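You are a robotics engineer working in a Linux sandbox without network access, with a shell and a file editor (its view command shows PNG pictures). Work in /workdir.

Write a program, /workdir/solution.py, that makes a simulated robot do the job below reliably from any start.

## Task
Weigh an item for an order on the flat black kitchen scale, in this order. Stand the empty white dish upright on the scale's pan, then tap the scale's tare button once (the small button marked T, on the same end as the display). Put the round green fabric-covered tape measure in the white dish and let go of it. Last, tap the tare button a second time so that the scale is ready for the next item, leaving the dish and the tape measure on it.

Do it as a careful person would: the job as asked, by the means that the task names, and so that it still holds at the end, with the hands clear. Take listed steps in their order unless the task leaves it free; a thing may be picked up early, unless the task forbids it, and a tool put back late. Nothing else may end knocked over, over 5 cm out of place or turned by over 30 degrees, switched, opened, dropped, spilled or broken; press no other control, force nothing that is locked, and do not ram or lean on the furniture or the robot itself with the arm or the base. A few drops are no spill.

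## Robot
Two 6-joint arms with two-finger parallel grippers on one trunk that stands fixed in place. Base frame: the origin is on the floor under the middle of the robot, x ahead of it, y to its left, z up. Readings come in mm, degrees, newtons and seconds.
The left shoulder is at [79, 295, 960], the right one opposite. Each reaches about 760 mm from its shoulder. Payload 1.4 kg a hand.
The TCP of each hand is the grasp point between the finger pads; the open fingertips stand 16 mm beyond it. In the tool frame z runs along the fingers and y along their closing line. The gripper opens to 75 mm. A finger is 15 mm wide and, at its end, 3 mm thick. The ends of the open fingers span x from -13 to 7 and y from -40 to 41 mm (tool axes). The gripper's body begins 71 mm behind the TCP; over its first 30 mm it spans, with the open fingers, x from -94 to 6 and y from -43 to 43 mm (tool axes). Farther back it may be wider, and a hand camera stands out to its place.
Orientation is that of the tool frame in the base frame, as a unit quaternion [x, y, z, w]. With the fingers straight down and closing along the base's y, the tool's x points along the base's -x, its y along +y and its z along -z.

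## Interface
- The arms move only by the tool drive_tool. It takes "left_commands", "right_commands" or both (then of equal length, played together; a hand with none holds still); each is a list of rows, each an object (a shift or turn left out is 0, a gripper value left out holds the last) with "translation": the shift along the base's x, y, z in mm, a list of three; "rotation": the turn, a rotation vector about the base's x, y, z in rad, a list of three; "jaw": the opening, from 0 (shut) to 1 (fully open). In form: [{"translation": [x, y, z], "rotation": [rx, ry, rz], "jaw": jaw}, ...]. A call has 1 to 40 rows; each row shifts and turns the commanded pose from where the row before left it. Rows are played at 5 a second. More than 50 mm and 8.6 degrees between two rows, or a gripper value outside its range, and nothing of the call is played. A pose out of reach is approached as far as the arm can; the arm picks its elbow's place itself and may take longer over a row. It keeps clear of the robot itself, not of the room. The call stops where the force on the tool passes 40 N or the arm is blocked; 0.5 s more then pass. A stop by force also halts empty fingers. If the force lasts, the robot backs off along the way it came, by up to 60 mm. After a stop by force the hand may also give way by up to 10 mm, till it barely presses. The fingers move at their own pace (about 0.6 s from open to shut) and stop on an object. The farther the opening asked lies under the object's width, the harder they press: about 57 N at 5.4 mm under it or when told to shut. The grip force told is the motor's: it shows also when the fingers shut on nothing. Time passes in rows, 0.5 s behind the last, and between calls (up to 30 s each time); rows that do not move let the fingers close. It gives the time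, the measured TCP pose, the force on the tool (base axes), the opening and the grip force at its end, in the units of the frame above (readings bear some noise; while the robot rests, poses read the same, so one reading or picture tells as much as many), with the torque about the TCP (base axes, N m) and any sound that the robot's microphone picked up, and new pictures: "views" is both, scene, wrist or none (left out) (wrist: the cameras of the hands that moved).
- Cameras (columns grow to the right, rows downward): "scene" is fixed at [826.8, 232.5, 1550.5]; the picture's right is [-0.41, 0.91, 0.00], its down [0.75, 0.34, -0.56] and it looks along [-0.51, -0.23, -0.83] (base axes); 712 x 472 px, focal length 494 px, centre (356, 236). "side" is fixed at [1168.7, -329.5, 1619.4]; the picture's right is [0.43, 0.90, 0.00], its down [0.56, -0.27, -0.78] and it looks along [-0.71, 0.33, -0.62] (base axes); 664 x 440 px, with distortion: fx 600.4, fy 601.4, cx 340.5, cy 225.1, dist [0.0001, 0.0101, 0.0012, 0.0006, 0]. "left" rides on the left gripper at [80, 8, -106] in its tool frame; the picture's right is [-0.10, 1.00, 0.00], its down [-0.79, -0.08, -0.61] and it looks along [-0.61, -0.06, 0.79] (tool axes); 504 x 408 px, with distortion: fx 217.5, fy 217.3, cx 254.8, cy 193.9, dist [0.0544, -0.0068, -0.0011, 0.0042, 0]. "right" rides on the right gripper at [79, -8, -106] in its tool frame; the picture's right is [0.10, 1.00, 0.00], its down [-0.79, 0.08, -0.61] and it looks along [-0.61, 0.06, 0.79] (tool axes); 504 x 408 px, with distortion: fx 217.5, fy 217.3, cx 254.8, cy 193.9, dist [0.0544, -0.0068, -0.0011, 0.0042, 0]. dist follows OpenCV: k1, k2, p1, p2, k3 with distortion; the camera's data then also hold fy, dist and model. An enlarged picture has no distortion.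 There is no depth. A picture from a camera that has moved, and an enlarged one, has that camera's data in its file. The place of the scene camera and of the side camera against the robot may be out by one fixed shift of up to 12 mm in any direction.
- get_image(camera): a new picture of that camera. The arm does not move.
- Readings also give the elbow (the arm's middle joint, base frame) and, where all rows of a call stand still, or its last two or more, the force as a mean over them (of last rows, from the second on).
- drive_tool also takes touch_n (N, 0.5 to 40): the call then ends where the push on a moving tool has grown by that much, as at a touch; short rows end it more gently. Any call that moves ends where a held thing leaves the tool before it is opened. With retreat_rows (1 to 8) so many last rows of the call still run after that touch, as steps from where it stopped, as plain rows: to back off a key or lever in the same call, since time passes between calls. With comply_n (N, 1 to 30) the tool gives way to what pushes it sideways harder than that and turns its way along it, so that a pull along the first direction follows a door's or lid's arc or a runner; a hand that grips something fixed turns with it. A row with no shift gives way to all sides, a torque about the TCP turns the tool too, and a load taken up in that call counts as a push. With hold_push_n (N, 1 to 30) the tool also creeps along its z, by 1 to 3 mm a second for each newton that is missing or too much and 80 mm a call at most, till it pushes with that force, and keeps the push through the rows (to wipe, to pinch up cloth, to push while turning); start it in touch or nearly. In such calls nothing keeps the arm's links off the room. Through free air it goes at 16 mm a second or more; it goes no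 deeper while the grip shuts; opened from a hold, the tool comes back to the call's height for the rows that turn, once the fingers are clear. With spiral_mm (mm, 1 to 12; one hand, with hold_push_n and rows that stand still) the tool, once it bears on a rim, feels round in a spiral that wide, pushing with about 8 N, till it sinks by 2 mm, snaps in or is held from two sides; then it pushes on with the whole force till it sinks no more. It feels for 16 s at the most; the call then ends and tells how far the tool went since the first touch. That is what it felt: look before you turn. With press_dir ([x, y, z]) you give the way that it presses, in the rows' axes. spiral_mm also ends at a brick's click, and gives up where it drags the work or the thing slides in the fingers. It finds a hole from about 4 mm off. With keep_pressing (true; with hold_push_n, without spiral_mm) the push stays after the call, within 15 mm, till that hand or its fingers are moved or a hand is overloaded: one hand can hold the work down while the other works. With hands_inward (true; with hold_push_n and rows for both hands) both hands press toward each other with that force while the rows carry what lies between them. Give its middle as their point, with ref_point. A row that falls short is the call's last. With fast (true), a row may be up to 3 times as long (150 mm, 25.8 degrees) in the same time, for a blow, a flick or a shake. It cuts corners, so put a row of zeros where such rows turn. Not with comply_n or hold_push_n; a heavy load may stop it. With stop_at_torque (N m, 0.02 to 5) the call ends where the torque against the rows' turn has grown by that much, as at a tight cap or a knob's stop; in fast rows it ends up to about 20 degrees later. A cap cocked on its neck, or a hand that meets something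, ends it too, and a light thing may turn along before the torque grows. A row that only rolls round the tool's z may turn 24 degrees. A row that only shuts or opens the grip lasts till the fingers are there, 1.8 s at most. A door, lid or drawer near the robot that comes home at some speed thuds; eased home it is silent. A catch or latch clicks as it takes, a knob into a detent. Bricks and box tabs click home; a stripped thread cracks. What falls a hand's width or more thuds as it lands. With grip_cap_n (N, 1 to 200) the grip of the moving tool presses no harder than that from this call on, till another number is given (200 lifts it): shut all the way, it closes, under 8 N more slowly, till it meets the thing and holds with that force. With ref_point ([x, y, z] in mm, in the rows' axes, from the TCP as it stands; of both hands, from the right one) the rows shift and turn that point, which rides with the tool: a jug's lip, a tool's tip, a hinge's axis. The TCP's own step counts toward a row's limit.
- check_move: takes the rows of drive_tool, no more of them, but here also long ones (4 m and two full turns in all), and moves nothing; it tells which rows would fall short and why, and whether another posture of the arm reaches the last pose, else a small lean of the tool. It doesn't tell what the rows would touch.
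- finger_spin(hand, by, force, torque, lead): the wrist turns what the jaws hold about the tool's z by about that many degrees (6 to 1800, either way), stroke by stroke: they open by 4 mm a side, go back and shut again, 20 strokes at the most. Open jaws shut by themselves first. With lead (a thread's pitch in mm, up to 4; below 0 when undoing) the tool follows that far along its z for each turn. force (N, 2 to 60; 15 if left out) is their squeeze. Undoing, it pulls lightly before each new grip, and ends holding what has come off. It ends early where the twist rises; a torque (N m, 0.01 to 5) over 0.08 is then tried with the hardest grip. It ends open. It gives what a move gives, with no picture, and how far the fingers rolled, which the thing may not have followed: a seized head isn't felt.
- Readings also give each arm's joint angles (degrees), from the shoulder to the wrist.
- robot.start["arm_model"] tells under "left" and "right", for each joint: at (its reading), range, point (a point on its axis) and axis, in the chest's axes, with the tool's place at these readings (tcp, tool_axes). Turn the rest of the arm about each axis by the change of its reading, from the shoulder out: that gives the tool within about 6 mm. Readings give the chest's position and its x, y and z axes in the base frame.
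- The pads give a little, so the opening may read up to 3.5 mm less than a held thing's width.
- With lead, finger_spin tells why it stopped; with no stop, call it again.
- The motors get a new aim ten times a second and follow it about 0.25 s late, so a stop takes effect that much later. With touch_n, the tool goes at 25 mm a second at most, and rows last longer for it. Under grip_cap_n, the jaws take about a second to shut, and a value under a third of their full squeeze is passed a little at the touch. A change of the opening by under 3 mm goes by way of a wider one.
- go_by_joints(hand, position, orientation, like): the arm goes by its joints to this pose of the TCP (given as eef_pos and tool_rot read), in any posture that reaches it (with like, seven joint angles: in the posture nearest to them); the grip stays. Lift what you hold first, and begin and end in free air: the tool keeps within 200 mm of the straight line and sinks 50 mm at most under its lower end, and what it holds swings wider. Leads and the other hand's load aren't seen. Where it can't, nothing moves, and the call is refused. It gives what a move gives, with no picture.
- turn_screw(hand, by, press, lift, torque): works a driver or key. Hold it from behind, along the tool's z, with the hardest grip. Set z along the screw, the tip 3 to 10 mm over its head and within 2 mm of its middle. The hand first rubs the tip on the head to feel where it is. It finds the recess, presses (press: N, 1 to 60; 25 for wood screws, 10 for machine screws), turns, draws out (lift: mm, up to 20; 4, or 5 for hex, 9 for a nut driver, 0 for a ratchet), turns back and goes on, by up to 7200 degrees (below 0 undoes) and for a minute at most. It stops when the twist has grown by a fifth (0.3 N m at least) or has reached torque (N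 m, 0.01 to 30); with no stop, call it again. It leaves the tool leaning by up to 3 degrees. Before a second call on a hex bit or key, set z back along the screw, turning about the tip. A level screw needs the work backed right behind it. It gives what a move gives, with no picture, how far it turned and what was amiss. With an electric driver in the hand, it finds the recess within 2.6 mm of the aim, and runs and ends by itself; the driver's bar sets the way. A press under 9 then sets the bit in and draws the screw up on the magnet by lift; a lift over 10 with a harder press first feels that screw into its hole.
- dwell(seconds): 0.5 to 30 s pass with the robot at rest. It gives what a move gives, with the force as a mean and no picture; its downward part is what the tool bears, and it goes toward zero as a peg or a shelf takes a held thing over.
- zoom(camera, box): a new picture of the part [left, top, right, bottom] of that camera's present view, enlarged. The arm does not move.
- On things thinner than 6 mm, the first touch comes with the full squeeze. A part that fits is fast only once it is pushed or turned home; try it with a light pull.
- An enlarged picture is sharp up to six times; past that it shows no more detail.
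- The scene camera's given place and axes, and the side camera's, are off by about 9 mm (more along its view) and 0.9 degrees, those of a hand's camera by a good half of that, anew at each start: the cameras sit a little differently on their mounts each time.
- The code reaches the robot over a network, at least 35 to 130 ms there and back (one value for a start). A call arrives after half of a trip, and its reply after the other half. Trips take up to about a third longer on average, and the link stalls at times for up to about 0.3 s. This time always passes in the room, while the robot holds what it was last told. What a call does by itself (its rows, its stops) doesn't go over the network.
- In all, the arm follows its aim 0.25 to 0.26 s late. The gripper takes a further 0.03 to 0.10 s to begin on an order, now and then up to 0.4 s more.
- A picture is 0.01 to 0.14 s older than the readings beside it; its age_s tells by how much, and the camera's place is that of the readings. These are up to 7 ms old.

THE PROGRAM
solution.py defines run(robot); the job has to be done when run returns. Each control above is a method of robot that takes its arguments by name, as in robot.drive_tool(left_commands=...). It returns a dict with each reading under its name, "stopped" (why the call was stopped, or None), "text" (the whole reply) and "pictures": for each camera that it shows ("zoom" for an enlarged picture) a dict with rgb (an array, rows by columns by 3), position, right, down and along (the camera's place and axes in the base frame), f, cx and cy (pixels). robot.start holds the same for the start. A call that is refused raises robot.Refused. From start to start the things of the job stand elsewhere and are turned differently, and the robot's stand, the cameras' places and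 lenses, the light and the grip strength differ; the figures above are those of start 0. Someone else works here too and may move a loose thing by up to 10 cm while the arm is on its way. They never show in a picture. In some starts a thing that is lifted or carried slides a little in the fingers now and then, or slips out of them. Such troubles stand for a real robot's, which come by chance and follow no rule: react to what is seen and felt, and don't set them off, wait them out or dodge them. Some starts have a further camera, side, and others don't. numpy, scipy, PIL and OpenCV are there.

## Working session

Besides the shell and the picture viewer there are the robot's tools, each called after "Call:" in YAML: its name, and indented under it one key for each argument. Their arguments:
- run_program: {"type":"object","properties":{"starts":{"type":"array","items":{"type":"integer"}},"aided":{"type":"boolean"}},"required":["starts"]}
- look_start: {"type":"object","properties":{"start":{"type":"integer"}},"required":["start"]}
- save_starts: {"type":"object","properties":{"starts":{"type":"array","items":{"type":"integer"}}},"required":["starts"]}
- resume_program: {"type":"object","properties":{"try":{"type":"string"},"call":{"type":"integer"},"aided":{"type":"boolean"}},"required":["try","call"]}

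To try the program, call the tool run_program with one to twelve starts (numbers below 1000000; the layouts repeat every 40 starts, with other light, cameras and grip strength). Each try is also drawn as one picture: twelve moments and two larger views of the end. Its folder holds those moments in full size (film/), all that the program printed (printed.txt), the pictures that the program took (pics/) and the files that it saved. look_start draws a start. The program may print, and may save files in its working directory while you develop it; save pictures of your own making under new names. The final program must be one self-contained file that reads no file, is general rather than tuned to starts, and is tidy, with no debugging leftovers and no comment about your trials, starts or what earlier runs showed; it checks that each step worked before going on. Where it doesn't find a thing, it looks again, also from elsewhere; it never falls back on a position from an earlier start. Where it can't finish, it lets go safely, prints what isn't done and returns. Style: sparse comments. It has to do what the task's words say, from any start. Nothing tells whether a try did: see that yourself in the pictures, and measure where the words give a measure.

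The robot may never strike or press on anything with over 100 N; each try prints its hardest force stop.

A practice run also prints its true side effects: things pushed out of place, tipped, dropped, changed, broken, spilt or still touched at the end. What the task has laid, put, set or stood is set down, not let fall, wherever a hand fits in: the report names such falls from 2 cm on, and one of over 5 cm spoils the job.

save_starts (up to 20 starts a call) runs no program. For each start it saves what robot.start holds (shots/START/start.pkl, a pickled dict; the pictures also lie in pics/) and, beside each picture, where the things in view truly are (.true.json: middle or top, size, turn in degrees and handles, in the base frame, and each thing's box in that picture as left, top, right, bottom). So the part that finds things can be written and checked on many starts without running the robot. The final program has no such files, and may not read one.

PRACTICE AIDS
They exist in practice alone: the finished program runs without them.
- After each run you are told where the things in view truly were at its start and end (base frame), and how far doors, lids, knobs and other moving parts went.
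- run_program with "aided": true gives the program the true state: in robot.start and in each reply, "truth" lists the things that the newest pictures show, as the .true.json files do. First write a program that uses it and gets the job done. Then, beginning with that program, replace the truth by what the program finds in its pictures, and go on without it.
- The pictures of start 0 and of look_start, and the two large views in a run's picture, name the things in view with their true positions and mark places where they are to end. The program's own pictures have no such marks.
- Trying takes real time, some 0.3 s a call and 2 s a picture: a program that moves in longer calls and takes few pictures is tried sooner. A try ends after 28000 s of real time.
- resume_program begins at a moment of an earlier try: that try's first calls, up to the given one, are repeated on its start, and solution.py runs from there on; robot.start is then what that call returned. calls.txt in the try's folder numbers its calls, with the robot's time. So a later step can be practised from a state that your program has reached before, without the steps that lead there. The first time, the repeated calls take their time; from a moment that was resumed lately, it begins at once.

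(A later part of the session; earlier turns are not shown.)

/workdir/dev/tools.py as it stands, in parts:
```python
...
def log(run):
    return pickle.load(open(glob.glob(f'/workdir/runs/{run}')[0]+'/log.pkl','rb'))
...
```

```bash
cd /workdir/dev; cat p1.py p2.py
```

```text
"""Dish on the scale, tare, tape measure into the dish, tare again. Lengths are in mm."""
from collections import namedtuple
from itertools import product

import cv2
import numpy as np
from scipy.ndimage import map_coordinates
from scipy.spatial.distance import cdist
from scipy.spatial.transform import Rotation

SCALE_SIZE = (170, 220, 18)
DISPLAY_SIZE = (60.6, 24.5)
DISPLAY = np.array([0, -86.3, 0.8])
BUTTON = np.array([55, -86.3, 3.0])
BUTTON_RADIUS = 8.8
PAN = np.array([0, 18, 0.0])
DISH_RADIUS, DISH_HEIGHT, RIM_SLOPE = 41, 25, 15
FLOOR_RADIUS, FLOOR_HEIGHT = 28.1, 4
DISH_PROFILE = [(27.8, 0), (33, 4.6), (42, 23), (DISH_RADIUS, DISH_HEIGHT)]
TAPE_RADIUS, TAPE_HALF, TAB_REACH = 30, 12, 45
TAPE_PROFILE = [(r, s * z) for r, z in [(30.5, 5.4), (24, 9.1), (17, 11.1), (8, 12)] for s in (-1, 1)]
LIP_RADIUS, VASE_HEIGHT = 10.3, 54.5
VASE_BELLY = [(12.2, 4), (16.4, 10), (18.4, 17), (17.6, 24), (12.8, 31)]
# The vase's outline takes in the needles that stand in it, whichever way they lean.
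OBSTACLES = {"dish": DISH_PROFILE, "vase": [(18, 22), (LIP_RADIUS, VASE_HEIGHT), (31, 127)]}

# Sections of a finger in the tool frame: z, least x, greatest x, inner y, outer y.
FINGER = np.array([[12.5, -6, 6.5, 0, 3], [-3.5, -19.5, 6.5, 0, 5.7], [-20, -33, 6.5, 0.7, 9.5],
                   [-42, -56, 6.5, 1.5, 19], [-58, -94, 6.5, 2.5, 29], [-75, -94, 6.5, 3, 33]])
HAND_CAMERA = np.array([[x, y, z] for x, z in [(86, -107), (102, -125), (80, -145)] for y in (-22, 0, 22)])
UP = np.array([0, 0, 1.0])


def unit(v):
    return v / np.linalg.norm(v, axis=-1, keepdims=True)


def rot(vector):
    return Rotation.from_rotvec(vector).as_matrix()


def yaw(degrees):
    return rot(UP * np.radians(degrees))


def heading(degrees):
    return yaw(degrees)[:, 0]


def bearing(v):
    return np.degrees(np.arctan2(v[1], v[0]))


def attitude(azimuth, lean, roll=0):
    """Fingers down, rolled about themselves, then swung up by lean toward azimuth."""
    return yaw(azimuth) @ rot([0, -np.radians(lean), 0]) @ yaw(roll) @ np.diag([-1.0, 1, -1])


class Pose:
    def __init__(self, p=(0, 0, 0), R=np.eye(3)):
        self.p, self.R = np.array(p, float), R

    def __call__(self, points):
        return np.asarray(points, float) @ self.R.T + self.p

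    def __mul__(self, other):
        return Pose(self(other.p), self.R @ other.R)

    def __add__(self, shift):
        return Pose(self.p + shift, self.R)

    def __sub__(self, other):
        return np.r_[self.p - other.p, Rotation.from_matrix(self.R @ other.R.T).as_rotvec()]

    def inverse(self):
        return Pose(-self.p @ self.R, self.R.T)

    def nudged(self, twist):
        return Pose(self.p + twist[:3], rot(twist[3:]) @ self.R)

    @property
    def tilt(self):
        return np.degrees(np.arccos(np.clip(self.R[2, 2], -1, 1)))


# Shapes give their visible edges, as rows of a point and a tangent, for an eye in their frame.

def ring(radius, centre, count):
    a = np.arange(count) * 2 * np.pi / count
    out = np.c_[np.cos(a), np.sin(a), 0 * a]
    return np.c_[centre + radius * out, np.cross(UP, out)]


def along(corners, count):
    corners = np.asarray(corners, float)
    sides = np.diff(corners, axis=0)
    ends = np.r_[0, np.cumsum(np.linalg.norm(sides, axis=1))]
    at = (np.arange(count) + 0.5) * ends[-1] / count
    side = np.searchsorted(ends, at) - 1
    tangents = unit(sides[side])
    return np.c_[corners[side] + (at - ends[side])[:, None] * tangents, tangents]


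def rectangle(width, length, radius=0.01):
    out = ring(1, 0, 64)[1::2, :3]
    corners = np.sign(out) * [width / 2 - radius, length / 2 - radius, 0] + radius * out
    return np.vstack([corners, corners[0]])


def lathe(profile):
    return np.vstack([ring(r, z * UP, 72)[:, :3] for r, z in profile])


def outline(body, eye, count):
    ahead = unit(body.mean(0) - eye)
    across = np.linalg.svd(ahead[None])[2][1:]
    flat = (body - eye) @ across.T / ((body - eye) @ ahead)[:, None]
    hull = cv2.convexHull(np.float32(1000 * flat), returnPoints=False)[:, 0]
    return along(body[np.r_[hull, hull[0]]], count)


def scale_edges(eye):
    plate = rectangle(*SCALE_SIZE[:2], 20.5)
    button = lathe([(BUTTON_RADIUS, -0.5), (BUTTON_RADIUS, -3)]) + BUTTON
    return np.vstack([outline(np.vstack([plate - 0.7 * UP, plate - 5 * UP]), eye, 90),
                      along(rectangle(*DISPLAY_SIZE) + DISPLAY, 44), outline(button, eye, 16)])


def dish_edges(eye):
    edges = [outline(lathe(DISH_PROFILE), eye, 72)]
    if eye[2] - DISH_HEIGHT > 0.15 * np.linalg.norm(eye):
        floor = ring(FLOOR_RADIUS, FLOOR_HEIGHT * UP, 40)
        sight = eye - floor[:, :3]
        at_rim = floor[:, :2] + sight[:, :2] * (DISH_HEIGHT - FLOOR_HEIGHT) / sight[:, 2:]
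        edges += [ring(DISH_RADIUS, DISH_HEIGHT * UP, 24), floor[np.hypot(*at_rim.T) < DISH_RADIUS - 3]]
    return np.vstack(edges)


def tape_edges(eye):
    return outline(lathe(TAPE_PROFILE), eye, 80)


def vase_edges(eye):
    return np.vstack([outline(lathe(VASE_BELLY), eye, 40), ring(LIP_RADIUS, VASE_HEIGHT * UP, 24)])


def fingertip_edges(width):
    z, low, high, inner, outer = FINGER[:3].T
    line = np.vstack([np.c_[high, outer, z][::-1], [high[0], 0, z[0]], np.c_[low, inner, z][:2]])
    return np.vstack([along((line + [0, width / 2, 0]) * [1, s, 1], 50) for s in (-1, 1)])


def block(xs, ys, zs):
    return np.array([[x, y, z] for x in xs for y in ys for z in zs], float)


def hand_parts(width):
    """Convex pieces of the fingers and of the gripper's body."""
    parts = [block((-94, 6), (-50, 50), (-64, -95))]
    for side in (-1, 1):
        cuts = [block(f[1:3], side * (width / 2 + f[3:]), f[:1]) for f in FINGER]
        parts += [np.vstack(pair) for pair in zip(cuts, cuts[1:])]
    return parts


def finger_points(width):
    z, low, high, inner, outer = FINGER.T
    return np.vstack([along(np.c_[x, side * (width / 2 + y), z], 16)[:, :3]
                      for side, x, y in product((-1, 1), (low, high), np.linspace(inner, outer, 4))])


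def blur(image, sigma):
    return cv2.GaussianBlur(image, (0, 0), sigma).reshape(image.shape)


def disc(radius):
    return cv2.getStructuringElement(cv2.MORPH_ELLIPSE, (2 * int(round(radius)) + 1,) * 2)


def shades(rgb, px_per_mm=None):
    return np.log(np.float32(rgb) + 25)


def tints(rgb, seen):
    """Lightness and colour of each pixel against those of the tablecloth."""
    layers = blur(shades(rgb), 0.8)
    light = layers.mean(2)
    layers -= np.median(layers[seen & (light >= np.median(light[seen]))], axis=0)
    return layers.mean(2), layers - layers.mean(2, keepdims=True)


def teal(rgb):
    r, g, b = np.moveaxis(blur(np.float32(rgb), 0.7) + 6, -1, 0)
    green = np.clip(((g - r) / (g + r) - 0.1) / 0.12, 0, 1)
    return green * np.clip(((b - r) / np.maximum(g - r, 1) - 0.25) / 0.15, 0, 1)


def fabric(rgb, px_per_mm):
    """The green cover as one patch, without its flowers and its pull tab."""
    mask = cv2.morphologyEx(teal(rgb), cv2.MORPH_CLOSE, disc(2 * px_per_mm))
    return 0.3 * cv2.morphologyEx(mask, cv2.MORPH_OPEN, disc(6 * px_per_mm))[..., None]


def edge_field(layers, sigma):
    """Direction of the edge at each pixel, as a complex number of twice its angle."""
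    smooth = blur(layers, sigma)
    slope = sigma * (np.gradient(smooth, axis=1) + 1j * np.gradient(smooth, axis=0))
    square = (slope ** 2).mean(2)
    parts = blur(np.float32(np.dstack([square.real, square.imag, (abs(slope) ** 2).mean(2)])), sigma)
    return (parts[..., 0] + 1j * parts[..., 1]) / (parts[..., 2] + 0.012 ** 2)


class View:
    def __init__(self, picture):
        self.rgb = np.asarray(picture["rgb"])
        self.size = np.array(self.rgb.shape[1::-1])
        axes = np.column_stack([picture[k] for k in ("right", "down", "along")])
        self.pose = Pose(picture["position"], Rotation.from_matrix(axes).as_matrix())
        self.f = np.array([picture["f"], picture.get("fy", picture["f"])], float)
        self.centre = np.array([picture["cx"], picture["cy"]]) - 0.5
        self.dist = picture.get("dist", np.zeros(5))
        self.open = np.ones(self.rgb.shape[:2], np.uint8)

    def pixels(self, points):
        """Pixels of points that are given in the camera's frame."""
        x, y = np.moveaxis(points[..., :2] / np.maximum(points[..., 2:], 1), -1, 0)
        k1, k2, p1, p2, k3 = self.dist
        r = np.minimum(x * x + y * y, 4)
        gain = 1 + r * (k1 + r * (k2 + r * k3)) + np.clip(2 * (p1 * y + p2 * x), -0.1, 0.1)
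        return np.stack([x * gain + p2 * r, y * gain + p1 * r], -1) * self.f + self.centre

    def cover(self, parts, margin=0.01):
        for part in parts:
            hull = cv2.convexHull(np.int32(np.clip(self.pixels(part), -9999, 9999)))
            cv2.fillConvexPoly(self.open, hull, 0)
            cv2.polylines(self.open, [hull], True, 0, 1 + int(2 * margin * self.f[0]))

    def shows(self, pixels):
        x, y = np.moveaxis(np.clip(np.rint(pixels), 0, self.size - 1).astype(int), -1, 0)
        return (self.open[y, x] > 0) & ((pixels > 2) & (pixels < self.size - 3)).all(-1)

    def sample(self, points):
        """Colours at a grid of points of the base frame, and which of them are in sight."""
        pixels = np.float32(np.clip(self.pixels(self.pose.inverse()(points)), -9999, 9999))
        rgb = cv2.remap(self.rgb, pixels, None, cv2.INTER_LINEAR, borderMode=cv2.BORDER_REPLICATE)
        return rgb, self.shows(pixels)

    def trace(self, edges, pose):
        """Pixels of a shape's edges, their normals and how they move with the shape's pose."""
        rows = edges(pose.inverse().p)
        at = self.pixels(pose(rows[:, :3]))
        tangents = unit(self.pixels(pose(rows[:, :3] + 0.01 * rows[:, 3:])) - at + 1e-12)
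        steps = np.repeat([1e-2, 1e-4], 3)
        moved = [self.pixels(pose.nudged(step)(rows[:, :3])) - at for step in np.diag(steps)]
        return at, tangents[:, ::-1] * [1, -1], np.stack(moved, -1) / steps

    def match(self, edges, paint, expected, spread):
        """Fit a shape near its expected pose in the camera's frame.

        Gives the pose, the picture's information on it and the share of edges that agree.
        """
        random = np.random.default_rng(0)
        root, weight = np.linalg.cholesky(spread), np.linalg.inv(spread)
        layers = paint(self.rgb, self.f[0] / max(expected.p[2], 60))
        pose, swarm = expected, 1.5 * random.normal(size=(12000, 6)) @ root.T
        for sigma in (4, 2.5, 1.5, 1):
            field = np.pad(edge_field(layers, sigma) * self.open, 1)
            at, normals, motion = self.trace(edges, pose)
            wanted = (normals[:, 0] - 1j * normals[:, 1]) ** 2
            for _ in range(5):
                pixels = at + np.tensordot(swarm - (pose - expected), motion, (1, 2)) + 1.5
                x, y = np.moveaxis(np.clip(pixels, 0, self.size + 1).astype(int), -1, 0)
                score = (field[y, x] @ wanted).real / len(at) - 0.003 * (swarm @ weight * swarm).sum(1)
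                best = swarm[np.argsort(-score)[:60]]
                a, b, c = best[random.integers(60, size=(3, 1000))]
                jitter = 0.01 * sigma * random.normal(size=a.shape) @ root.T
                swarm = np.vstack([best, a + random.random((1000, 1)) ** 2 * (b - c + 3 * jitter)])
            pose = expected.nudged(swarm[0])
        smooth = blur(np.float32(self.rgb) + 25, 0.8)
        for reach in (4, 3, 2.5, 2.5):
            at, normals, motion = self.trace(edges, pose)
            seen = self.shows(at)
            offset, sharp = nearest_edges(smooth, at, normals, reach)
            rows, step = np.einsum("ni,nij->nj", normals, motion), np.zeros(6)
            for _ in range(4):
                trust = (seen & sharp) / (1 + (2 * (offset - rows @ step) / reach) ** 2) ** 2 / 2
                information = rows.T @ (rows * trust[:, None])
                step = np.linalg.solve(information + weight,
                                       rows.T @ (trust * offset) - weight @ (pose - expected))
            pose = pose.nudged(step)
        agree = seen & sharp & (abs(offset - rows @ step) < 1.5)
        return pose, information, agree.sum() / max(seen.sum(), 0.5 * len(seen))


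def nearest_edges(layers, at, normals, reach):
    """How far along each normal the strongest edge lies, and whether it is a clear one."""
    across = np.arange(-reach - 1, reach + 1.01, 0.25)
    tangents = normals[:, ::-1] * [1, -1]
    grid = (at[:, None, None] + across[:, None, None] * normals[:, None, None]
            + np.arange(-4, 5, 2)[:, None] * tangents[:, None, None])
    values = np.stack([map_coordinates(layer, [grid[..., 1], grid[..., 0]], order=1, mode="nearest")
                       for layer in np.moveaxis(layers, -1, 0)], -1)
    rise = (values[:, 8:] - values[:, :-8]) / values.mean((1, 2), keepdims=True)
    strength = np.sqrt((rise.mean(2) ** 2).mean(-1))
    peak, index = strength.argmax(1), np.arange(len(at))
    noise = rise.std(2).mean(-1)[index, peak]
    sharp = (strength[index, peak] > 0.015 + 1.5 * noise) & (peak > 0) & (peak < strength.shape[1] - 1)
    return across[4:-4][peak], sharp


def floor_grid(centre, half, step):
    x, y = (np.arange(-h, h + step / 2, step) for h in half)
    return np.stack(np.broadcast_arrays(x, y[:, None], 0.0), -1) + centre


def correlate(image, kernel):
    return cv2.filter2D(np.float32(image), -1, np.float32(kernel), borderType=cv2.BORDER_CONSTANT)


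def mean_within(image, radius):
    return correlate(image, disc(radius) / disc(radius).sum())


def edge_votes(field, rows, step):
    spots = np.rint(rows[:, :2] / step).astype(int)
    half = abs(spots).max()
    kernel = np.zeros((2 * half + 1,) * 2, complex)
    np.add.at(kernel, tuple((spots + half).T[::-1]), (rows[:, 4] - 1j * rows[:, 3]) ** 2 / len(rows))
    return correlate(field.real, kernel.real) + correlate(field.imag, kernel.imag)


def scale_map(rgb, seen, step):
    field = edge_field(shades(rgb), 1.2) * seen
    rows, turns = scale_edges(1000 * UP), np.arange(0, 360, 4)
    votes = np.array([edge_votes(field, (rows.reshape(-1, 3) @ yaw(t).T).reshape(-1, 6), step)
                      for t in turns])
    return votes.max(0), turns[votes.argmax(0)]


def dish_map(rgb, seen, step):
    votes = edge_votes(edge_field(blur(shades(rgb), 0.8), 0.7) * seen, ring(DISH_RADIUS + 1, 0, 60), step)
    light, tint = tints(rgb, seen)
    inside = 0.8 * DISH_RADIUS / step
    level, colour = mean_within(light, inside), mean_within(np.linalg.norm(tint, axis=2), inside)
    uneven = np.sqrt(abs(mean_within(light ** 2, inside) - level ** 2))
    return votes - 1.5 * colour - uneven + np.minimum(level + 0.5, 0), 0 * votes


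def tape_map(rgb, seen, step):
    green = teal(rgb) * seen
    core, wide = mean_within(green, TAPE_RADIUS / step), mean_within(green, 2 * TAPE_RADIUS / step)
    return 1.5 * core - 2 * wide, 0 * core


def vase_map(rgb, seen, step):
    r, g, b = np.moveaxis(tints(rgb, seen)[1], -1, 0)
    blue = np.clip(np.minimum(b - g, 2 * (g - r)) / 0.15, 0, 1) * seen
    hole, lip, wide = (mean_within(blue, share * LIP_RADIUS / step) for share in (0.4, 1, 2))
    votes = edge_votes(edge_field(shades(rgb), 0.7) * seen, ring(LIP_RADIUS - 1, 0, 30), step)
    return np.maximum(votes, 0) * np.clip(5 * (lip - wide - hole / 2), 0, 1), 0 * votes


Kind = namedtuple("Kind", "edges paint map height step")
KINDS = {"scale": Kind(scale_edges, shades, scale_map, SCALE_SIZE[2], 3),
         "dish": Kind(dish_edges, shades, dish_map, DISH_HEIGHT + 5, 3),
         "tape": Kind(tape_edges, fabric, tape_map, 2 * TAPE_HALF + 4, 3),
         "vase": Kind(vase_edges, shades, vase_map, VASE_HEIGHT, 1.2)}


def candidates(view, kind, table):
    """Likely places of a thing, with their scores, from a plan of the work area."""
    grid = floor_grid([480, 50, table + kind.height], (400, 500), kind.step)
    rgb, seen = view.sample(grid)
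    if seen.mean() < 0.01:
        return []
    score, turns = kind.map(rgb, seen, kind.step)
    found, least = [], max(0.12, 0.6 * score.max())
    while len(found) < 3 and score.max() > least:
        best = np.unravel_index(score.argmax(), score.shape)
        found.append((score[best], Pose(grid[best], yaw(turns[best]))))
        score[np.linalg.norm(grid - grid[best], axis=2) < 40] = 0
    return found
```

```bash
cd /workdir/dev; cat p3.py hook.py; cat brief.py show.py; cat build.sh
```

```text
class Belief:
    """Kalman filter over the errors of joints and cameras and the places of things."""

    def __init__(self):
        self.slots, self.mean, self.spread = {}, np.zeros(0), np.zeros((0, 0))

    def __getitem__(self, name):
        return self.mean[self.slots[name]]

    def reset(self, name, sigma):
        if name not in self.slots:
            self.slots[name] = np.arange(6) + len(self.mean)
            self.mean, self.spread = np.pad(self.mean, (0, 6)), np.pad(self.spread, (0, 6))
        slot = self.slots[name]
        self.mean[slot] = self.spread[slot] = self.spread[:, slot] = 0
        self.loosen(name, sigma)

    def loosen(self, name, sigma):
        self.spread[self.slots[name], self.slots[name]] += np.square(sigma)

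    def expect(self, measure):
        """The pose that measure gives now, its spread and how it depends on the state."""
        pose, mean, slopes = measure(), self.mean, []
        for step in 1e-5 * np.eye(len(mean)):
            self.mean = mean + step
            slopes.append((measure() - pose) / 1e-5)
        self.mean, slopes = mean, np.transpose(slopes)
        return pose, slopes @ self.spread @ slopes.T + np.diag(sigmas(0.5, 0.3) ** 2), slopes

    def learn(self, slopes, spread, change, information):
        gain = self.spread @ slopes.T @ np.linalg.inv(spread)
        left = np.linalg.inv(np.linalg.inv(spread) + information)
        self.mean = self.mean + gain @ change
        self.spread = self.spread - gain @ (spread - left) @ gain.T
        self.spread = (self.spread + self.spread.T) / 2


def sigmas(mm, degrees):
    return np.r_[np.broadcast_to(mm, 3), np.radians(np.broadcast_to(degrees, 3))]


class Trouble(Exception):
    """A step did not work out."""


class Arm:
    # How far each joint trails its command through friction, and how far off its reading may be.
    TRAIL = np.radians([0.22, 0.7, 0.35, 0.3, 0.25, 0.3])
    OFFSET = np.radians([0.8, 0.8, 0.8, 2, 2, 2.5])

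    def __init__(self, robot, name, belief):
        self.robot, self.name, self.belief = robot, name, belief
        model = robot.start["arm_model"][name]
        chest = Pose(robot.start["chest position"], np.transpose(robot.start["chest axes"]))
        self.used = np.linalg.norm(model["axis"], axis=1) > 0.5
        self.home = np.radians(model["at"])[self.used]
        self.limits = np.radians(model["range"])[self.used].T
        self.points = chest(model["point"])[self.used]
        self.axes = unit(np.array(model["axis"])[self.used] @ chest.R.T)
        axes = Rotation.from_matrix(np.transpose(model["tool_axes"])).as_matrix()
        self.tool = chest * Pose(model["tcp"], axes)
        self.read(robot.start)
        self.aim, self.clicks = self.joints, 0
        belief.reset(name + " joints", self.OFFSET)

    def read(self, reply):
        joints = np.radians(reply[self.name + "_joint angles"])[self.used]
        pose, slopes = self.forward(joints)
        self.joints = joints + np.linalg.pinv(slopes[:3]) @ (reply[self.name + "_eef_pos"] - pose.p)
        self.width = reply[self.name + "_width"]

    def forward(self, joints):
        link, points, axes = Pose(), [], []
        for point, axis, turn in zip(self.points, self.axes, rot(self.axes * (joints - self.home)[:, None])):
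            points.append(link(point))
            axes.append(link.R @ axis)
            link = link * Pose(point - turn @ point, turn)
        pose = link * self.tool
        return pose, np.vstack([np.cross(axes, pose.p - points).T, np.transpose(axes)])

    @property
    def posture(self):
        return self.joints + self.belief[self.name + " joints"]

    @property
    def pose(self):
        return self.forward(self.posture)[0]

    def facing(self, point):
        return bearing(point - self.points[0])

    def distance(self, point):
        return np.linalg.norm((point - self.points[0])[:2])

    def solve(self, pose, joints=None):
        joints = self.home if joints is None else joints
        scale = np.repeat([1, 200], 3)
        for _ in range(30):
            now, slopes = self.forward(joints)
            error, slopes = scale * (pose - now), scale[:, None] * slopes
            if np.linalg.norm(error) < 0.1:
                return joints
            step = np.linalg.solve(slopes.T @ slopes + 10 * np.eye(6), slopes.T @ error)
            joints = np.clip(joints + step / max(1, 2 * abs(step).max()), *self.limits + [[0.04], [-0.04]])
        return None

    def can(self, poses):
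        """Whether the arm gets through the poses with joints to spare and clear of the robot."""
        aims, joints = [self.aim], None
        for pose in poses:
            joints = self.solve(pose, joints)
            if joints is None or abs(joints - self.limits).min() < 0.15 or joints[2] < 0.5:
                return False
            aims += list(np.linspace(aims[-1], joints - self.belief[self.name + " joints"], 5)[1:])
        rows = self.rows(aims[1:], 100)
        nearer = rows[:4] + [{"translation": [-15, 0, 0]}] + rows[4:]
        return not any("short by" in self.robot.check_move(**{self.name + "_commands": trial})["text"]
                       for trial in (nearer, rows))

    def move(self, *poses, pace=25, straight=True):
        """Go through the poses, by straight lines or else by the joints."""
        postures, start = [self.posture], self.pose
        for pose in poses:
            way = pose - start
            count = 1 + int(max(np.linalg.norm(way[:3]) / 30, np.linalg.norm(way[3:]) / 0.2)) * straight
            for k in range(count):
                postures.append(self.solve(start.nudged(way * (k + 1) / count), postures[-1]))
                if postures[-1] is None:
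                    raise Trouble(f"a pose is out of the {self.name} arm's reach")
            start = pose
        self.play(self.aims(postures[1:], pace))

    def aims(self, postures, pace):
        """Commands that run ahead of each joint by what friction holds it back."""
        joints, aims = self.joints, []
        lead = np.clip(self.aim - joints, -2.5 * self.TRAIL, 2.5 * self.TRAIL)
        for posture in postures:
            goal = posture - self.belief[self.name + " joints"]
            way = self.forward(goal)[0] - self.forward(joints)[0]
            count = 1 + int(max(np.linalg.norm(way[:3]) / pace, abs(goal - joints).max() / 0.11))
            step = (goal - joints) / count
            for _ in range(count):
                behind = lead * np.sign(step) < self.TRAIL
                share = np.minimum(abs(step) / np.where(behind, 0.7 * self.TRAIL, 0.1), 1)
                lead = lead + share * (np.sign(step) * self.TRAIL - lead)
                joints = joints + step
                aims.append(np.clip(joints + lead, *self.limits + [[0.02], [-0.02]]))
        return aims

    def rows(self, aims, stride=1):
        poses, rows = [self.forward(aim)[0] for aim in [self.aim, *aims]], []
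        for before, after in zip(poses, poses[1:]):
            way = after - before
            count = 1 + int(max(np.linalg.norm(way[:3]) / 48, np.linalg.norm(way[3:]) / 0.145) / stride)
            rows += [{"translation": (way[:3] / count).tolist(), "rotation": (way[3:] / count).tolist()}] * count
        return rows

    def play(self, aims):
        rows, before = self.rows(aims), self.joints
        self.aim = aims[-1]
        try:
            for first in range(0, len(rows), 40):
                self.send(rows[first:first + 40])
        finally:
            moved = abs(self.joints - before)
            self.belief.loosen(self.name + " joints",
                               self.OFFSET * (0.15 * np.tanh(moved / 0.03) + 0.3 * np.tanh(moved.sum())))

    def send(self, rows, **options):
        reply = self.robot.drive_tool(**{self.name + "_commands": rows}, **options)
        self.read(reply)
        self.clicks += "click" in str(reply.get("heard"))
        if reply["stopped"] or "short by" in reply["text"]:
            self.aim = self.joints
            raise Trouble(f"the {self.name} arm was stopped: {reply['stopped'] or 'out of reach'}")

    def settle(self, pose, within, tries=4):
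        for _ in range(tries):
            if np.linalg.norm(pose.p - self.pose.p) < within:
                break
            self.move(pose, pace=10)

    def jaw(self, width, **options):
        self.send([{"jaw": float(np.clip(width / 75, 0, 1))}], **options)


import pickle, time as _time, sys as _sys
np.set_printoptions(precision=1, suppress=True, linewidth=200)
_LOG = []; _CTX = {}; _EXTRA = []
_match, _sight, _run, _move, _accept, _choose, _cand, _rw, _survey = View.match, Job.sight, run, Arm.move, Job.accept, choose, candidates, Job.reading_width, Job.survey
def _f(v): return '[' + ' '.join('%.0f' % x for x in v) + ']'
def _g(v): return '[' + ' '.join('%.1f' % x for x in v) + ']'
def _vd(v): return {k: (x if k != 'pose' else (x.p, x.R)) for k, x in v.__dict__.items()}
def _match2(self, edges, paint, expected, spread, *a, **k):
    r = _match(self, edges, paint, expected, spread, *a, **k)
    d = r[0] - expected
    tag = _CTX.pop('tag', 'fingers')
    print('#%d %s q=%.2f d=%s chi=%.0f' % (len(_LOG), tag, r[2], _f(d * [1, 1, 1, 57, 57, 57]), d @ np.linalg.inv(spread) @ d))
    _LOG.append(dict(tag=tag, phase=_CTX.get('phase'), view=_vd(self), expected=(expected.p, expected.R), spread=spread, pose=(r[0].p, r[0].R), q=r[2], at=self.trace(edges, r[0])[0]))
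    return r
def _sight2(self, camera, name):
    _CTX['tag'] = camera + ' ' + name; _CTX['job'] = self; _CTX['name'] = name
    try: return _sight(self, camera, name)
    finally: _CTX.pop('tag', None)
def _accept2(self, *a):
    r = _accept(self, *a); name = _CTX.pop('name', None)
    if r and name: print('   ->', name, _g(self.pose(name).p), 'tilt %.0f' % self.pose(name).tilt, 'table %.1f' % self.table)
    return r
def _move2(self, *poses, **k):
    try: return _move(self, *poses, **k)
    finally: print('   move', self.name, _f(poses[-1].p), 'err', _g(self.pose.p - poses[-1].p), 'q', _f(np.degrees(self.joints)))
def choose(options, what):
    t = _time.process_time(); r = _choose(options, what); o = [o for o in options if o[3] is r][0]
    z = o[2][-1].R[:, 2]
    print('PLAN', what, o[1].name, 'cost %.1f' % o[0], 'rank', sum(x[0] < o[0] for x in options), 'az %.0f lean %.0f' % (bearing(z), np.degrees(np.arccos(-z[2]))), [np.round(x).tolist() for x in r if isinstance(x, (tuple, float, int))], 't=%.1f' % (_time.process_time() - t))
    return r
def candidates(view, kind, table):
    r = _cand(view, kind, table); print('CAND', kind.map.__name__, ['%.2f %s' % (s, _f(p.p[:2])) for s, p in r])
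    _EXTRA.append(dict(kind=kind.map.__name__, view=_vd(view), table=table)); return r
def _rw2(self, *a):
    r = _rw(self, *a); print('DISPLAY', r); return r
def _survey2(self, *a):
    _survey(self, *a); _EXTRA.append(dict(kind='bulk', bulk=self.bulk, tape=self.pose('tape').p))
View.match, Job.sight, Arm.move, Job.accept, Job.reading_width, Job.survey = _match2, _sight2, _move2, _accept2, _rw2, _survey2
_tv, _li = Job.tab_votes, Job.look_into_dish
def _tv2(self, c):
    v = _tv(self, c); print('TAB', c, v.argmax(), '%.2f' % v.max()); return v
def _li2(self):
    _li(self); print('FILL %.2f' % (teal(self.last_view.sample(self.pose("dish")(floor_grid(DISH_HEIGHT * UP, (16, 16), 1)))[0]) > 0.5).mean())
Job.tab_votes, Job.look_into_dish = _tv2, _li2
def _phase(name):
    f = getattr(Job, name)
    def g(self, *a, **k):
        _CTX['phase'] = name; print('==', name, 'call', self.robot.n); return f(self, *a, **k)
    setattr(Job, name, g)
for _n in ('take_dish', 'put_dish', 'take_tape', 'put_tape', 'tare', 'recover', 'let_go'): _phase(_n)
class _Robot:
    def __init__(self, robot): self.r = robot; self.start = robot.start; self.Refused = robot.Refused; self.n = 0; self.last = {}; self.texts = set()
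    def __getattr__(self, name):
        def call(**k):
            self.n += 1
            r = getattr(self.r, name)(**k)
            extra = [l for l in r['text'].split('\n') if not l.startswith(('left_', 'right_', 'clock', 'chest', 'left joints', 'right joints'))]
            if name == 'drive_tool':
                h = 'left' if 'left_commands' in k else 'right'
                print(' c%d t=%.0f %s rows=%d w=%.1f g=%.0f F=%s' % (self.n, r['clock'], h, len(k[h + '_commands']), r[h + '_width'], r[h + '_grasp_force'], _f(r[h + '_ft_force'])))
                if extra or r['stopped']: print('NOTE', r['stopped'] or '', extra, r.get('heard'))
            if name == 'check_move': print('   check', str(extra)[:250])
            for t in r.get('truth') or []:
                if any(w in t['name'] for w in ('dish', 'covered tape', 'vase', 'spool')) or t['name'] == 'kitchen scale':
                    v = (_f(t['centre']), t.get('tilt'), t.get('yaw'))
                    if self.last.get(t['name']) != v: print('  TRUE', t['name'].split()[-1], *v)
                    self.last[t['name']] = v
            return r
        return call
def run(robot):
    try: _run(_Robot(robot))
    except Exception:
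        import traceback; print('CRASH', traceback.format_exc())
    finally:
        pickle.dump(_LOG, open('log.pkl', 'wb')); pickle.dump(_EXTRA, open('extra.pkl', 'wb'))
        j = _CTX.get('job')
        if j: print(' state', {k: _g(j.belief[k] * (57.3 if 'joints' in k else np.array([1, 1, 1, 57, 57, 57]))) for k in ('left joints', 'right joints', 'left', 'right')})
        print(' ' * 3000)
# brief.py RUNGLOB : one compact line per phase
import sys,glob,re
for d in sorted(glob.glob('/workdir/runs/'+sys.argv[1])):
    out=[d.split('/')[-1]]
    txt=open(d+'/printed.txt').read()
    for l in txt.split('\n'):
        m=re.match(r'#(\d+) (.*) q=([\d.]+) d=(.*) chi=(\d+)',l)
        if m:
            if float(m[3])<.6 or int(m[5])>25: out.append('#%s %s %s x%s;'%(m[1],m[2],m[3][1:],m[5]))
        elif l.startswith('==') and 'let_go' not in l: out.append('|'+l.split()[1])
        elif l.startswith('PLAN'): out.append(re.sub(r'PLAN .*?(left|right) cost (\S+) rank (\d+) az (\S+) lean (\S+).*',r'(\1 c\2 r\3 \4/\5)',l))
        elif l.startswith('DISPLAY'): out.append('D'+l.split()[1])
        elif l.startswith('TAB'): out.append('T%s:%s'%(l.split()[2],l.split()[3][1:]))
        elif l.startswith('FILL'): out+=['F'+l.split()[1]]*(l!='FILL 0.00')
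        elif l.startswith('NOTE'): out.append('click' if l.strip().endswith("['heard: click'] click") else l[:140])
        elif l.startswith(('Trouble','Done','Not done')): out.append('**'+l[:100])
    t=' '.join(out);print(t if len(t)<1100 else t[:900]+' ... '+t[-150:])
    if 'CRASH' in txt: print(txt[txt.index('CRASH'):].split(' state')[0][-600:])
# show.py RUN cols size idx...   (idx: number, a-b, or text in tag)
from tools import *
run=glob.glob(f'/workdir/runs/{sys.argv[1]}')[0];L=pickle.load(open(run+'/log.pkl','rb'));cols,size=int(sys.argv[2]),int(sys.argv[3]);ids=[]
for a in sys.argv[4:]:
    if a.isdigit(): ids.append(int(a))
    elif a[0].isdigit(): x,y=a.split('-');ids+=range(int(x),min(len(L),int(y)+1))
    else: ids+=[i for i,l in enumerate(L) if a in l['tag']]
ims=[]
for i in ids:
    l=L[i];im=l['view']['rgb'].copy();m=l['view']['open']
    im[cv2.morphologyEx(m,cv2.MORPH_GRADIENT,np.ones((2,2)))>0]=(0,0,255)
    k=size/im.shape[1];im=cv2.resize(im,None,fx=k,fy=k,interpolation=cv2.INTER_AREA)
    im=np.pad(im,((0,int(size*.82)-im.shape[0]),(0,0),(0,0)))
    for p in np.clip((l['at']+.5)*k-.5,-999,9999): cv2.circle(im,(int(p[0]*16),int(p[1]*16)),14,(255,0,0),-1,cv2.LINE_AA,4)
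    lab='%d %s %.2f'%(i,l['tag'],l['q']);cv2.putText(im,lab,(3,14),0,.45,(0,0,0),3);cv2.putText(im,lab,(3,14),0,.45,(255,255,0),1);ims.append(im)
sheet(ims,cols)
cd /workdir; cat dev/p1.py dev/p2.py dev/p3.py dev/p4.py dev/p5.py > solution.py
if [ "$1" != final ]; then cat dev/hook.py >> solution.py; fi
if [ -n "$2" ]; then cat dev/$2 >> solution.py; fi
python3 -m py_compile solution.py
```

```bash
cd /workdir/dev; awk '/== put_tape/{f=1} f' ../runs/009_start0/printed.txt | grep -v 'check' | cut -c1-130 | head -75; python3 show.py 009_start0 4 380 43-50
```

```text
== put_tape call 107
#44 left tape q=0.81 d=[-2 0 1 -2 -0 -0] chi=0
   -> tape [611.1 167.1 804.9] tilt 3 table 761.1
  TRUE measure [610 166 805] 1 -137.0
PLAN dish left cost 631.2 rank 0 az -53 lean 53 [0] t=0.0
 c111 t=102 left rows=21 w=58.8 g=56 F=[-4 3 1]
  TRUE measure [477 -13 825] 2 -138.0
   move left [476 -11 832] err [-3.3 3.0 -1.5] q [32 33 111 -16 73 -8]
#45 left tape q=0.96 d=[-0 0 -1 -0 0 -0] chi=0
   -> tape [477.2 -13.6 825.9] tilt 2 table 761.1
#46 left dish q=0.75 d=[-1 -2 -1 -0 -1 1] chi=2
   -> dish [480.5 -17.0 779.3] tilt 0 table 761.0
 c114 t=104 left rows=1 w=58.8 g=57 F=[2 0 0]
  TRUE measure [477 -16 816] 2 -138.0
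   move left [476 -11 825] err [-1.3 0.2 -1.9] q [33 35 111 -17 74 -9]
 c115 t=105 left rows=1 w=58.8 g=56 F=[1 -0 0]
  TRUE measure [478 -17 817] 1 -138.0
   move left [476 -11 825] err [0.1 0.9 -0.8] q [33 35 111 -18 73 -9]
#47 left dish q=0.59 d=[2 0 -0 -0 0 0] chi=1
   -> dish [481.2 -16.0 779.3] tilt 0 table 761.0
 c117 t=106 left rows=2 w=58.8 g=57 F=[-2 0 2]
  TRUE measure [477 -17 806] 1 -139.0
   move left [477 -10 812] err [-1.5 -0.4 0.3] q [32 36 112 -20 73 -9]
 c118 t=107 left rows=1 w=58.8 g=57 F=[-6 4 2]
  TRUE dish [478 -16 790] 0 27.0
  TRUE measure [478 -17 806] 1 -139.0
   move left [477 -10 812] err [-0.3 -0.2 -0.3] q [32 37 111 -20 73 -9]
#48 left dish q=0.28 d=[-0 -4 -2 1 -0 -0] chi=6
#49 left dish q=0.46 d=[1 -6 6 1 -0 -0] chi=15
Trouble: the dish is not where it was
== recover call 120
#50 left tape q=0.48 d=[-0 0 1 1 -1 -0] chi=1
   -> tape [481.4 -17.3 808.1] tilt 2 table 761.0
#51 scene dish q=0.51 d=[-1 1 -1 0 -0 0] chi=0
   -> dish [483.2 -16.2 779.3] tilt 0 table 761.0
== put_tape call 122
#52 left tape q=0.53 d=[0 -0 1 1 -0 -0] chi=1
   -> tape [482.6 -18.2 808.1] tilt 1 table 761.0
PLAN dish left cost 697.1 rank 0 az -53 lean 53 [0] t=0.0
 c126 t=114 left rows=17 w=58.8 g=57 F=[-5 4 1]
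  TRUE measure [477 -12 823] 2 -139.0
   move left [477 -8 831] err [-3.8 1.0 -1.9] q [32 33 112 -17 73 -9]
#53 left tape q=0.98 d=[-0 -0 -2 -2 0 0] chi=2
   -> tape [477.8 -13.5 825.3] tilt 3 table 761.0
#54 left dish q=0.78 d=[-4 -0 -1 -0 -0 -0] chi=2
   -> dish [481.7 -16.6 779.4] tilt 0 table 761.1
 c129 t=115 left rows=1 w=58.8 g=57 F=[-6 4 2]
  TRUE measure [477 -16 817] 2 -139.0
   move left [477 -10 825] err [-1.6 -0.1 -0.9] q [33 35 111 -17 73 -9]
 c130 t=116 left rows=1 w=58.8 g=57 F=[-3 2 2]
  TRUE measure [478 -17 818] 2 -139.0
   move left [477 -10 825] err [0.3 -0.1 -0.3] q [32 35 111 -17 73 -9]
#55 left dish q=0.61 d=[2 0 -0 -0 -0 0] chi=1
   -> dish [482.5 -15.5 779.3] tilt 0 table 761.1
 c132 t=117 left rows=2 w=58.8 g=57 F=[0 -0 2]
  TRUE dish [479 -16 790] 0 26.0
  TRUE measure [477 -18 806] 1 -139.0
   move left [478 -9 812] err [-1.3 -1.1 0.3] q [32 37 112 -20 73 -10]
 c133 t=118 left rows=1 w=58.8 g=57 F=[-2 1 3]
   move left [478 -9 812] err [-1.0 -0.6 0.3] q [32 37 112 -20 72 -10]
#56 left dish q=0.32 d=[0 -4 -1 1 -0 -0] chi=6
#57 left dish q=0.35 d=[2 -6 13 1 -0 -0] chi=16
Trouble: the dish is not where it was
== recover call 135
  TRUE measure [477 -17 806] 1 -139.0
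#58 left tape q=0.53 d=[-1 0 1 3 -1 1] chi=2
   -> tape [481.4 -17.6 808.7] tilt 2 table 761.1
#59 scene dish q=0.49 d=[-1 0 -0 0 -0 0] chi=0
   -> dish [483.4 -16.1 779.4] tilt 0 table 761.1
== put_tape call 137
#60 left tape q=0.50 d=[1 -1 -0 4 -1 -0] chi=2
   -> tape [482.0 -17.2 808.0] tilt 3 table 761.1
  TRUE measure [478 -17 806] 1 -139.0
PLAN dish left cost 678.9 rank 0 az -53 lean 53 [0] t=0.0
 c141 t=125 left rows=17 w=58.8 g=57 F=[-4 3 1]
```

View /workdir/tmp/a.png

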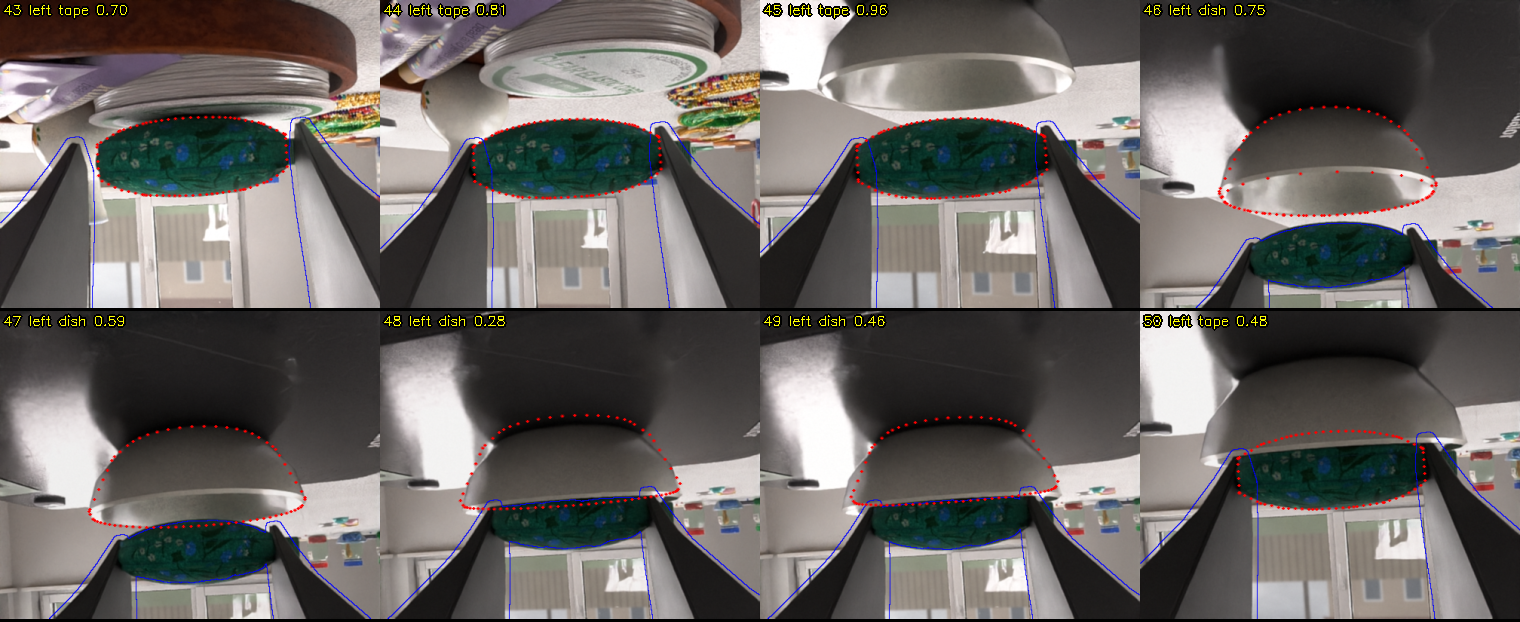

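```bash
cd /workdir/dev; grep -v 'check' ../runs/009_start0/printed.txt | cut -c1-130 | grep -v '^ *$' | tail -32; echo ------; grep -v 'check' ../runs/009_start17/printed.txt | cut -c1-130 | grep -v '^ *$' | awk '/== put_tape/{f=1} f' | grep -v '^   move' | sed -n '14,50p'
```

```text
  TRUE dish [327 295 953] 40 75.0
#90 side dish q=0.09 d=[58 0 0 -0 -0 0] chi=24
  TRUE dish [327 294 954] 40 75.0
  TRUE measure [334 294 955] 33 -94.0
#91 side dish q=0.07 d=[58 0 0 -0 0 0] chi=16
CRASH Traceback (most recent call last):
  File "solution.py", line 1149, in run
    try: _run(_Robot(robot))
         ~~~~^^^^^^^^^^^^^^^
  File "solution.py", line 1076, in run
    Job(robot).run()
    ~~~~~~~~~~~~~~^^
  File "solution.py", line 1068, in run
    if not self.attempt(step, 7):
           ~~~~~~~~~~~~^^^^^^^^^
  File "solution.py", line 1054, in attempt
    step()
    ~~~~^^
  File "solution.py", line 909, in place_tape
    self.place_dish()
    ~~~~~~~~~~~~~~~^^
  File "solution.py", line 843, in place_dish
    self.locate("dish")
    ~~~~~~~~~~~^^^^^^^^
  File "solution.py", line 804, in locate
    if self.confirm(name) or self.search(name, [*self.fixed, *self.arms]):
                             ~~~~~~~~~~~^^^^^^^^^^^^^^^^^^^^^^^^^^^^^^^^^
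  File "solution.py", line 694, in search
    kinds = [KINDS[name]] + [KINDS["tape"]] * (name == "dish" and self.filled)
                            ~~~~~~~~~~~~~~~~^~~~~~~~~~~~~~~~~~~~~~~~~~~~~~~~~~
TypeError: can't multiply sequence by non-int of type 'numpy.bool'
 state {'left joints': '[-0.0 0.9 -1.0 0.7 1.0 -2.0]', 'right joints': '[-1.3 0.6 -0.5 0.8 -0.7 3.4]', 'left': '[1.1 2.2 1.0 -0.2 
------
 c108 t=85 left rows=1 w=59.3 g=53 F=[-3 2 1]
  TRUE measure [516 -53 819] 3 -140.0
#43 left dish q=0.71 d=[0 -0 -0 0 -0 0] chi=0
   -> dish [515.6 -61.6 775.8] tilt 0 table 757.5
 c110 t=86 left rows=2 w=59.3 g=53 F=[0 -1 2]
  TRUE measure [514 -52 805] 4 -141.0
 c111 t=87 left rows=1 w=59.3 g=53 F=[-5 2 1]
 c112 t=87 left rows=1 w=59.3 g=53 F=[-1 2 1]
  TRUE measure [515 -53 806] 3 -140.0
#44 left dish q=0.35 d=[-0 -3 -1 0 0 -0] chi=3
#45 left dish q=0.31 d=[2 -4 12 1 0 -0] chi=8
Trouble: the dish is not where it was
== recover call 114
#46 left tape q=0.47 d=[1 0 1 1 0 -1] chi=1
   -> tape [517.1 -62.0 804.7] tilt 2 table 757.5
#47 scene dish q=0.57 d=[-0 0 -0 0 -0 0] chi=0
   -> dish [515.7 -62.0 775.8] tilt 0 table 757.5
== put_tape call 116
  TRUE measure [515 -53 805] 3 -140.0
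#48 left tape q=0.44 d=[0 -1 -1 5 0 0] chi=2
   -> tape [516.9 -61.3 804.1] tilt 4 table 757.5
PLAN dish left cost 718.4 rank 0 az -56 lean 53 [0] t=0.0
 c120 t=95 left rows=17 w=59.3 g=53 F=[-6 4 -0]
  TRUE measure [512 -51 823] 3 -140.0
#49 left tape q=0.88 d=[-1 0 -0 -5 1 1] chi=3
   -> tape [512.7 -59.7 822.2] tilt 3 table 757.5
#50 left dish q=0.78 d=[-0 -0 -1 0 -0 -0] chi=0
   -> dish [515.6 -61.8 775.8] tilt 0 table 757.5
 c123 t=96 left rows=1 w=59.3 g=53 F=[-1 2 2]
  TRUE measure [514 -53 817] 4 -141.0
 c124 t=97 left rows=1 w=59.3 g=53 F=[-8 3 2]
  TRUE measure [514 -54 818] 3 -140.0
 c125 t=98 left rows=1 w=59.3 g=53 F=[-2 1 -0]
  TRUE measure [513 -54 817] 3 -141.0
#51 left dish q=0.70 d=[1 0 -0 0 0 -0] chi=1
   -> dish [516.2 -61.1 775.8] tilt 0 table 757.5
 c127 t=99 left rows=1 w=59.3 g=53 F=[-3 1 -1]
```

```bash
cd /workdir/dev; python3 show.py 009_start4 4 380 5-9 13-15
```

```text
(no output)
```

View /workdir/tmp/a.png

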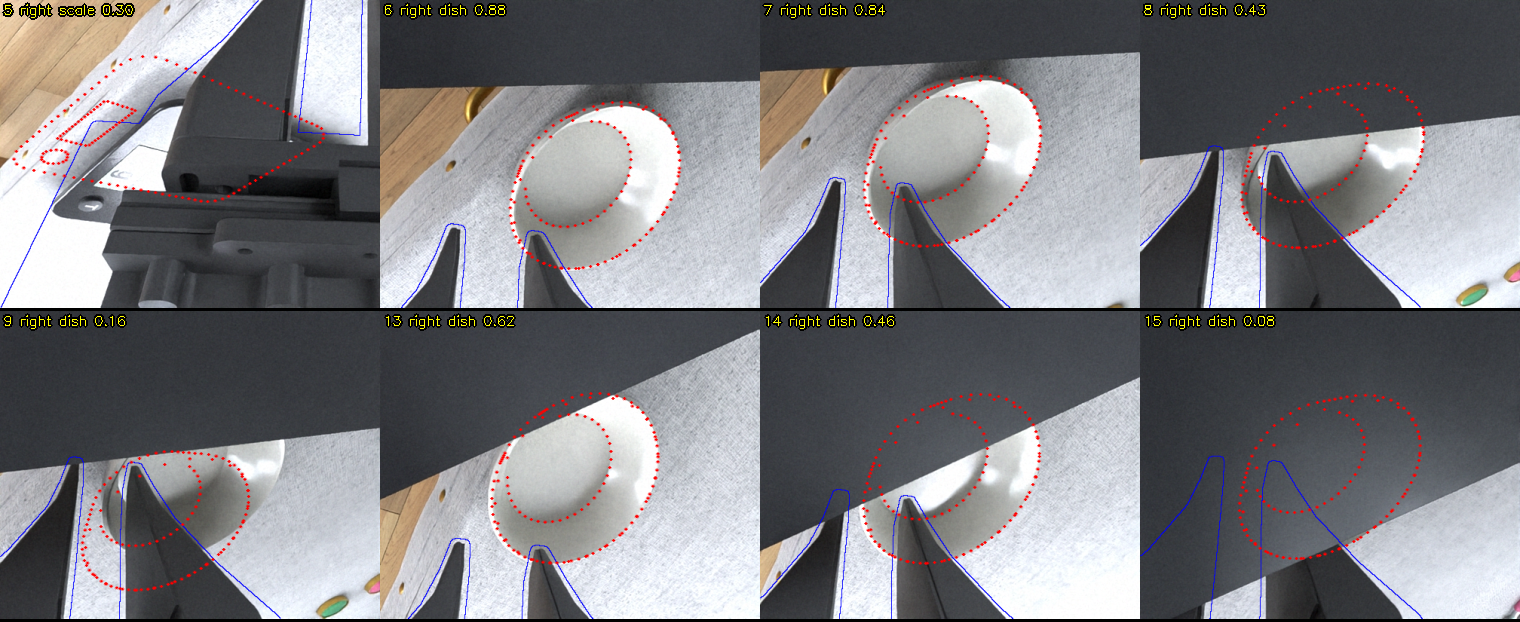

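```bash
cd /workdir/dev; ls ../runs/009_start4/ ../runs/009_start4/film | head -40; python3 - <<'E'
import pickle,numpy as np
L=pickle.load(open('/workdir/runs/009_start4/log.pkl','rb'))
for i in (6,7,8,13,14,15): print(i,np.round(L[i]['view']['pose'][0]))
E
cat tools.py | head -60
```

```text
../runs/009_start4/:
calls.txt
extra.pkl
film
film.png
log.pkl
pics
printed.txt
solution.py

../runs/009_start4/film:
00_0s.png
01_8s.png
02_15s.png
03_29s.png
04_41s.png
05_51s.png
06_68s.png
07_79s.png
08_91s.png
09_102s.png
10_117s.png
11_126s.png
6 [136. -28. 957.]
7 [141. -12. 912.]
8 [141.  -4. 884.]
13 [111.  11. 959.]
14 [119.  25. 912.]
15 [122.  32. 884.]
import sys,pickle,json,glob,time
sys.path.insert(0,'/workdir/dev')
import numpy as np,cv2
from PIL import Image
np.set_printoptions(precision=1,suppress=True,linewidth=200)
def draw(v,edges,pose,label='',size=480,crop=True):
    at,n,_=v.trace(edges,pose)
    lo,hi=np.clip(at.min(0)-15,0,v.size),np.clip(at.max(0)+15,0,v.size)
    if not crop or (hi-lo).min()<20: lo,hi=np.zeros(2),v.size
    c=(lo+hi)/2;h=(hi-lo).max()/2;k=size/2/h
    M=np.array([[k,0,size/2-k*c[0]],[0,k,size/2-k*c[1]]])
    src=v.rgb.copy();src[v.open==0,2]=120
    im=cv2.warpAffine(src,M,(size,size),flags=cv2.INTER_CUBIC)
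    for p in np.clip((at-c)*k+size/2,-999,9999): cv2.circle(im,(int(p[0]*16),int(p[1]*16)),18,(255,0,0),-1,cv2.LINE_AA,4)
    cv2.putText(im,label,(3,14),0,.45,(0,0,0),3);cv2.putText(im,label,(3,14),0,.45,(255,255,0),1)
    return im
def sheet(ims,cols,path='/workdir/tmp/a.png'):
    ims=list(ims)+[0*ims[0]]*(-len(ims)%cols)
    Image.fromarray(np.vstack([np.hstack(ims[i:i+cols]) for i in range(0,len(ims),cols)])).save(path)
def truth(s):
    T={}
    for f in sorted(glob.glob(f'/workdir/shots/{s}/pics/*.true.json')):
        for t in json.load(open(f))['things']: T.setdefault(t['name'],t)
    return T
def lib(g,parts='123'):
    for k in parts: exec(open(f'/workdir/dev/p{k}.py').read(),g)
def log(run):
    return pickle.load(open(glob.glob(f'/workdir/runs/{run}')[0]+'/log.pkl','rb'))
def logview(g,l):
    v=g['View'].__new__(g['View']);v.__dict__.update(l['view']);v.pose=g['Pose'](*l['view']['pose']);return v
```

```bash
cd /workdir; python3 - <<'E'
from PIL import Image
a=Image.open('runs/009_start4/film/02_15s.png');b=Image.open('runs/009_start4/film/03_29s.png')
print(a.size)
im=Image.new('RGB',(a.width*2,a.height));im.paste(a,(0,0));im.paste(b,(a.width,0));im.save('tmp/a.png')
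E
```

```text
(640, 400)
```

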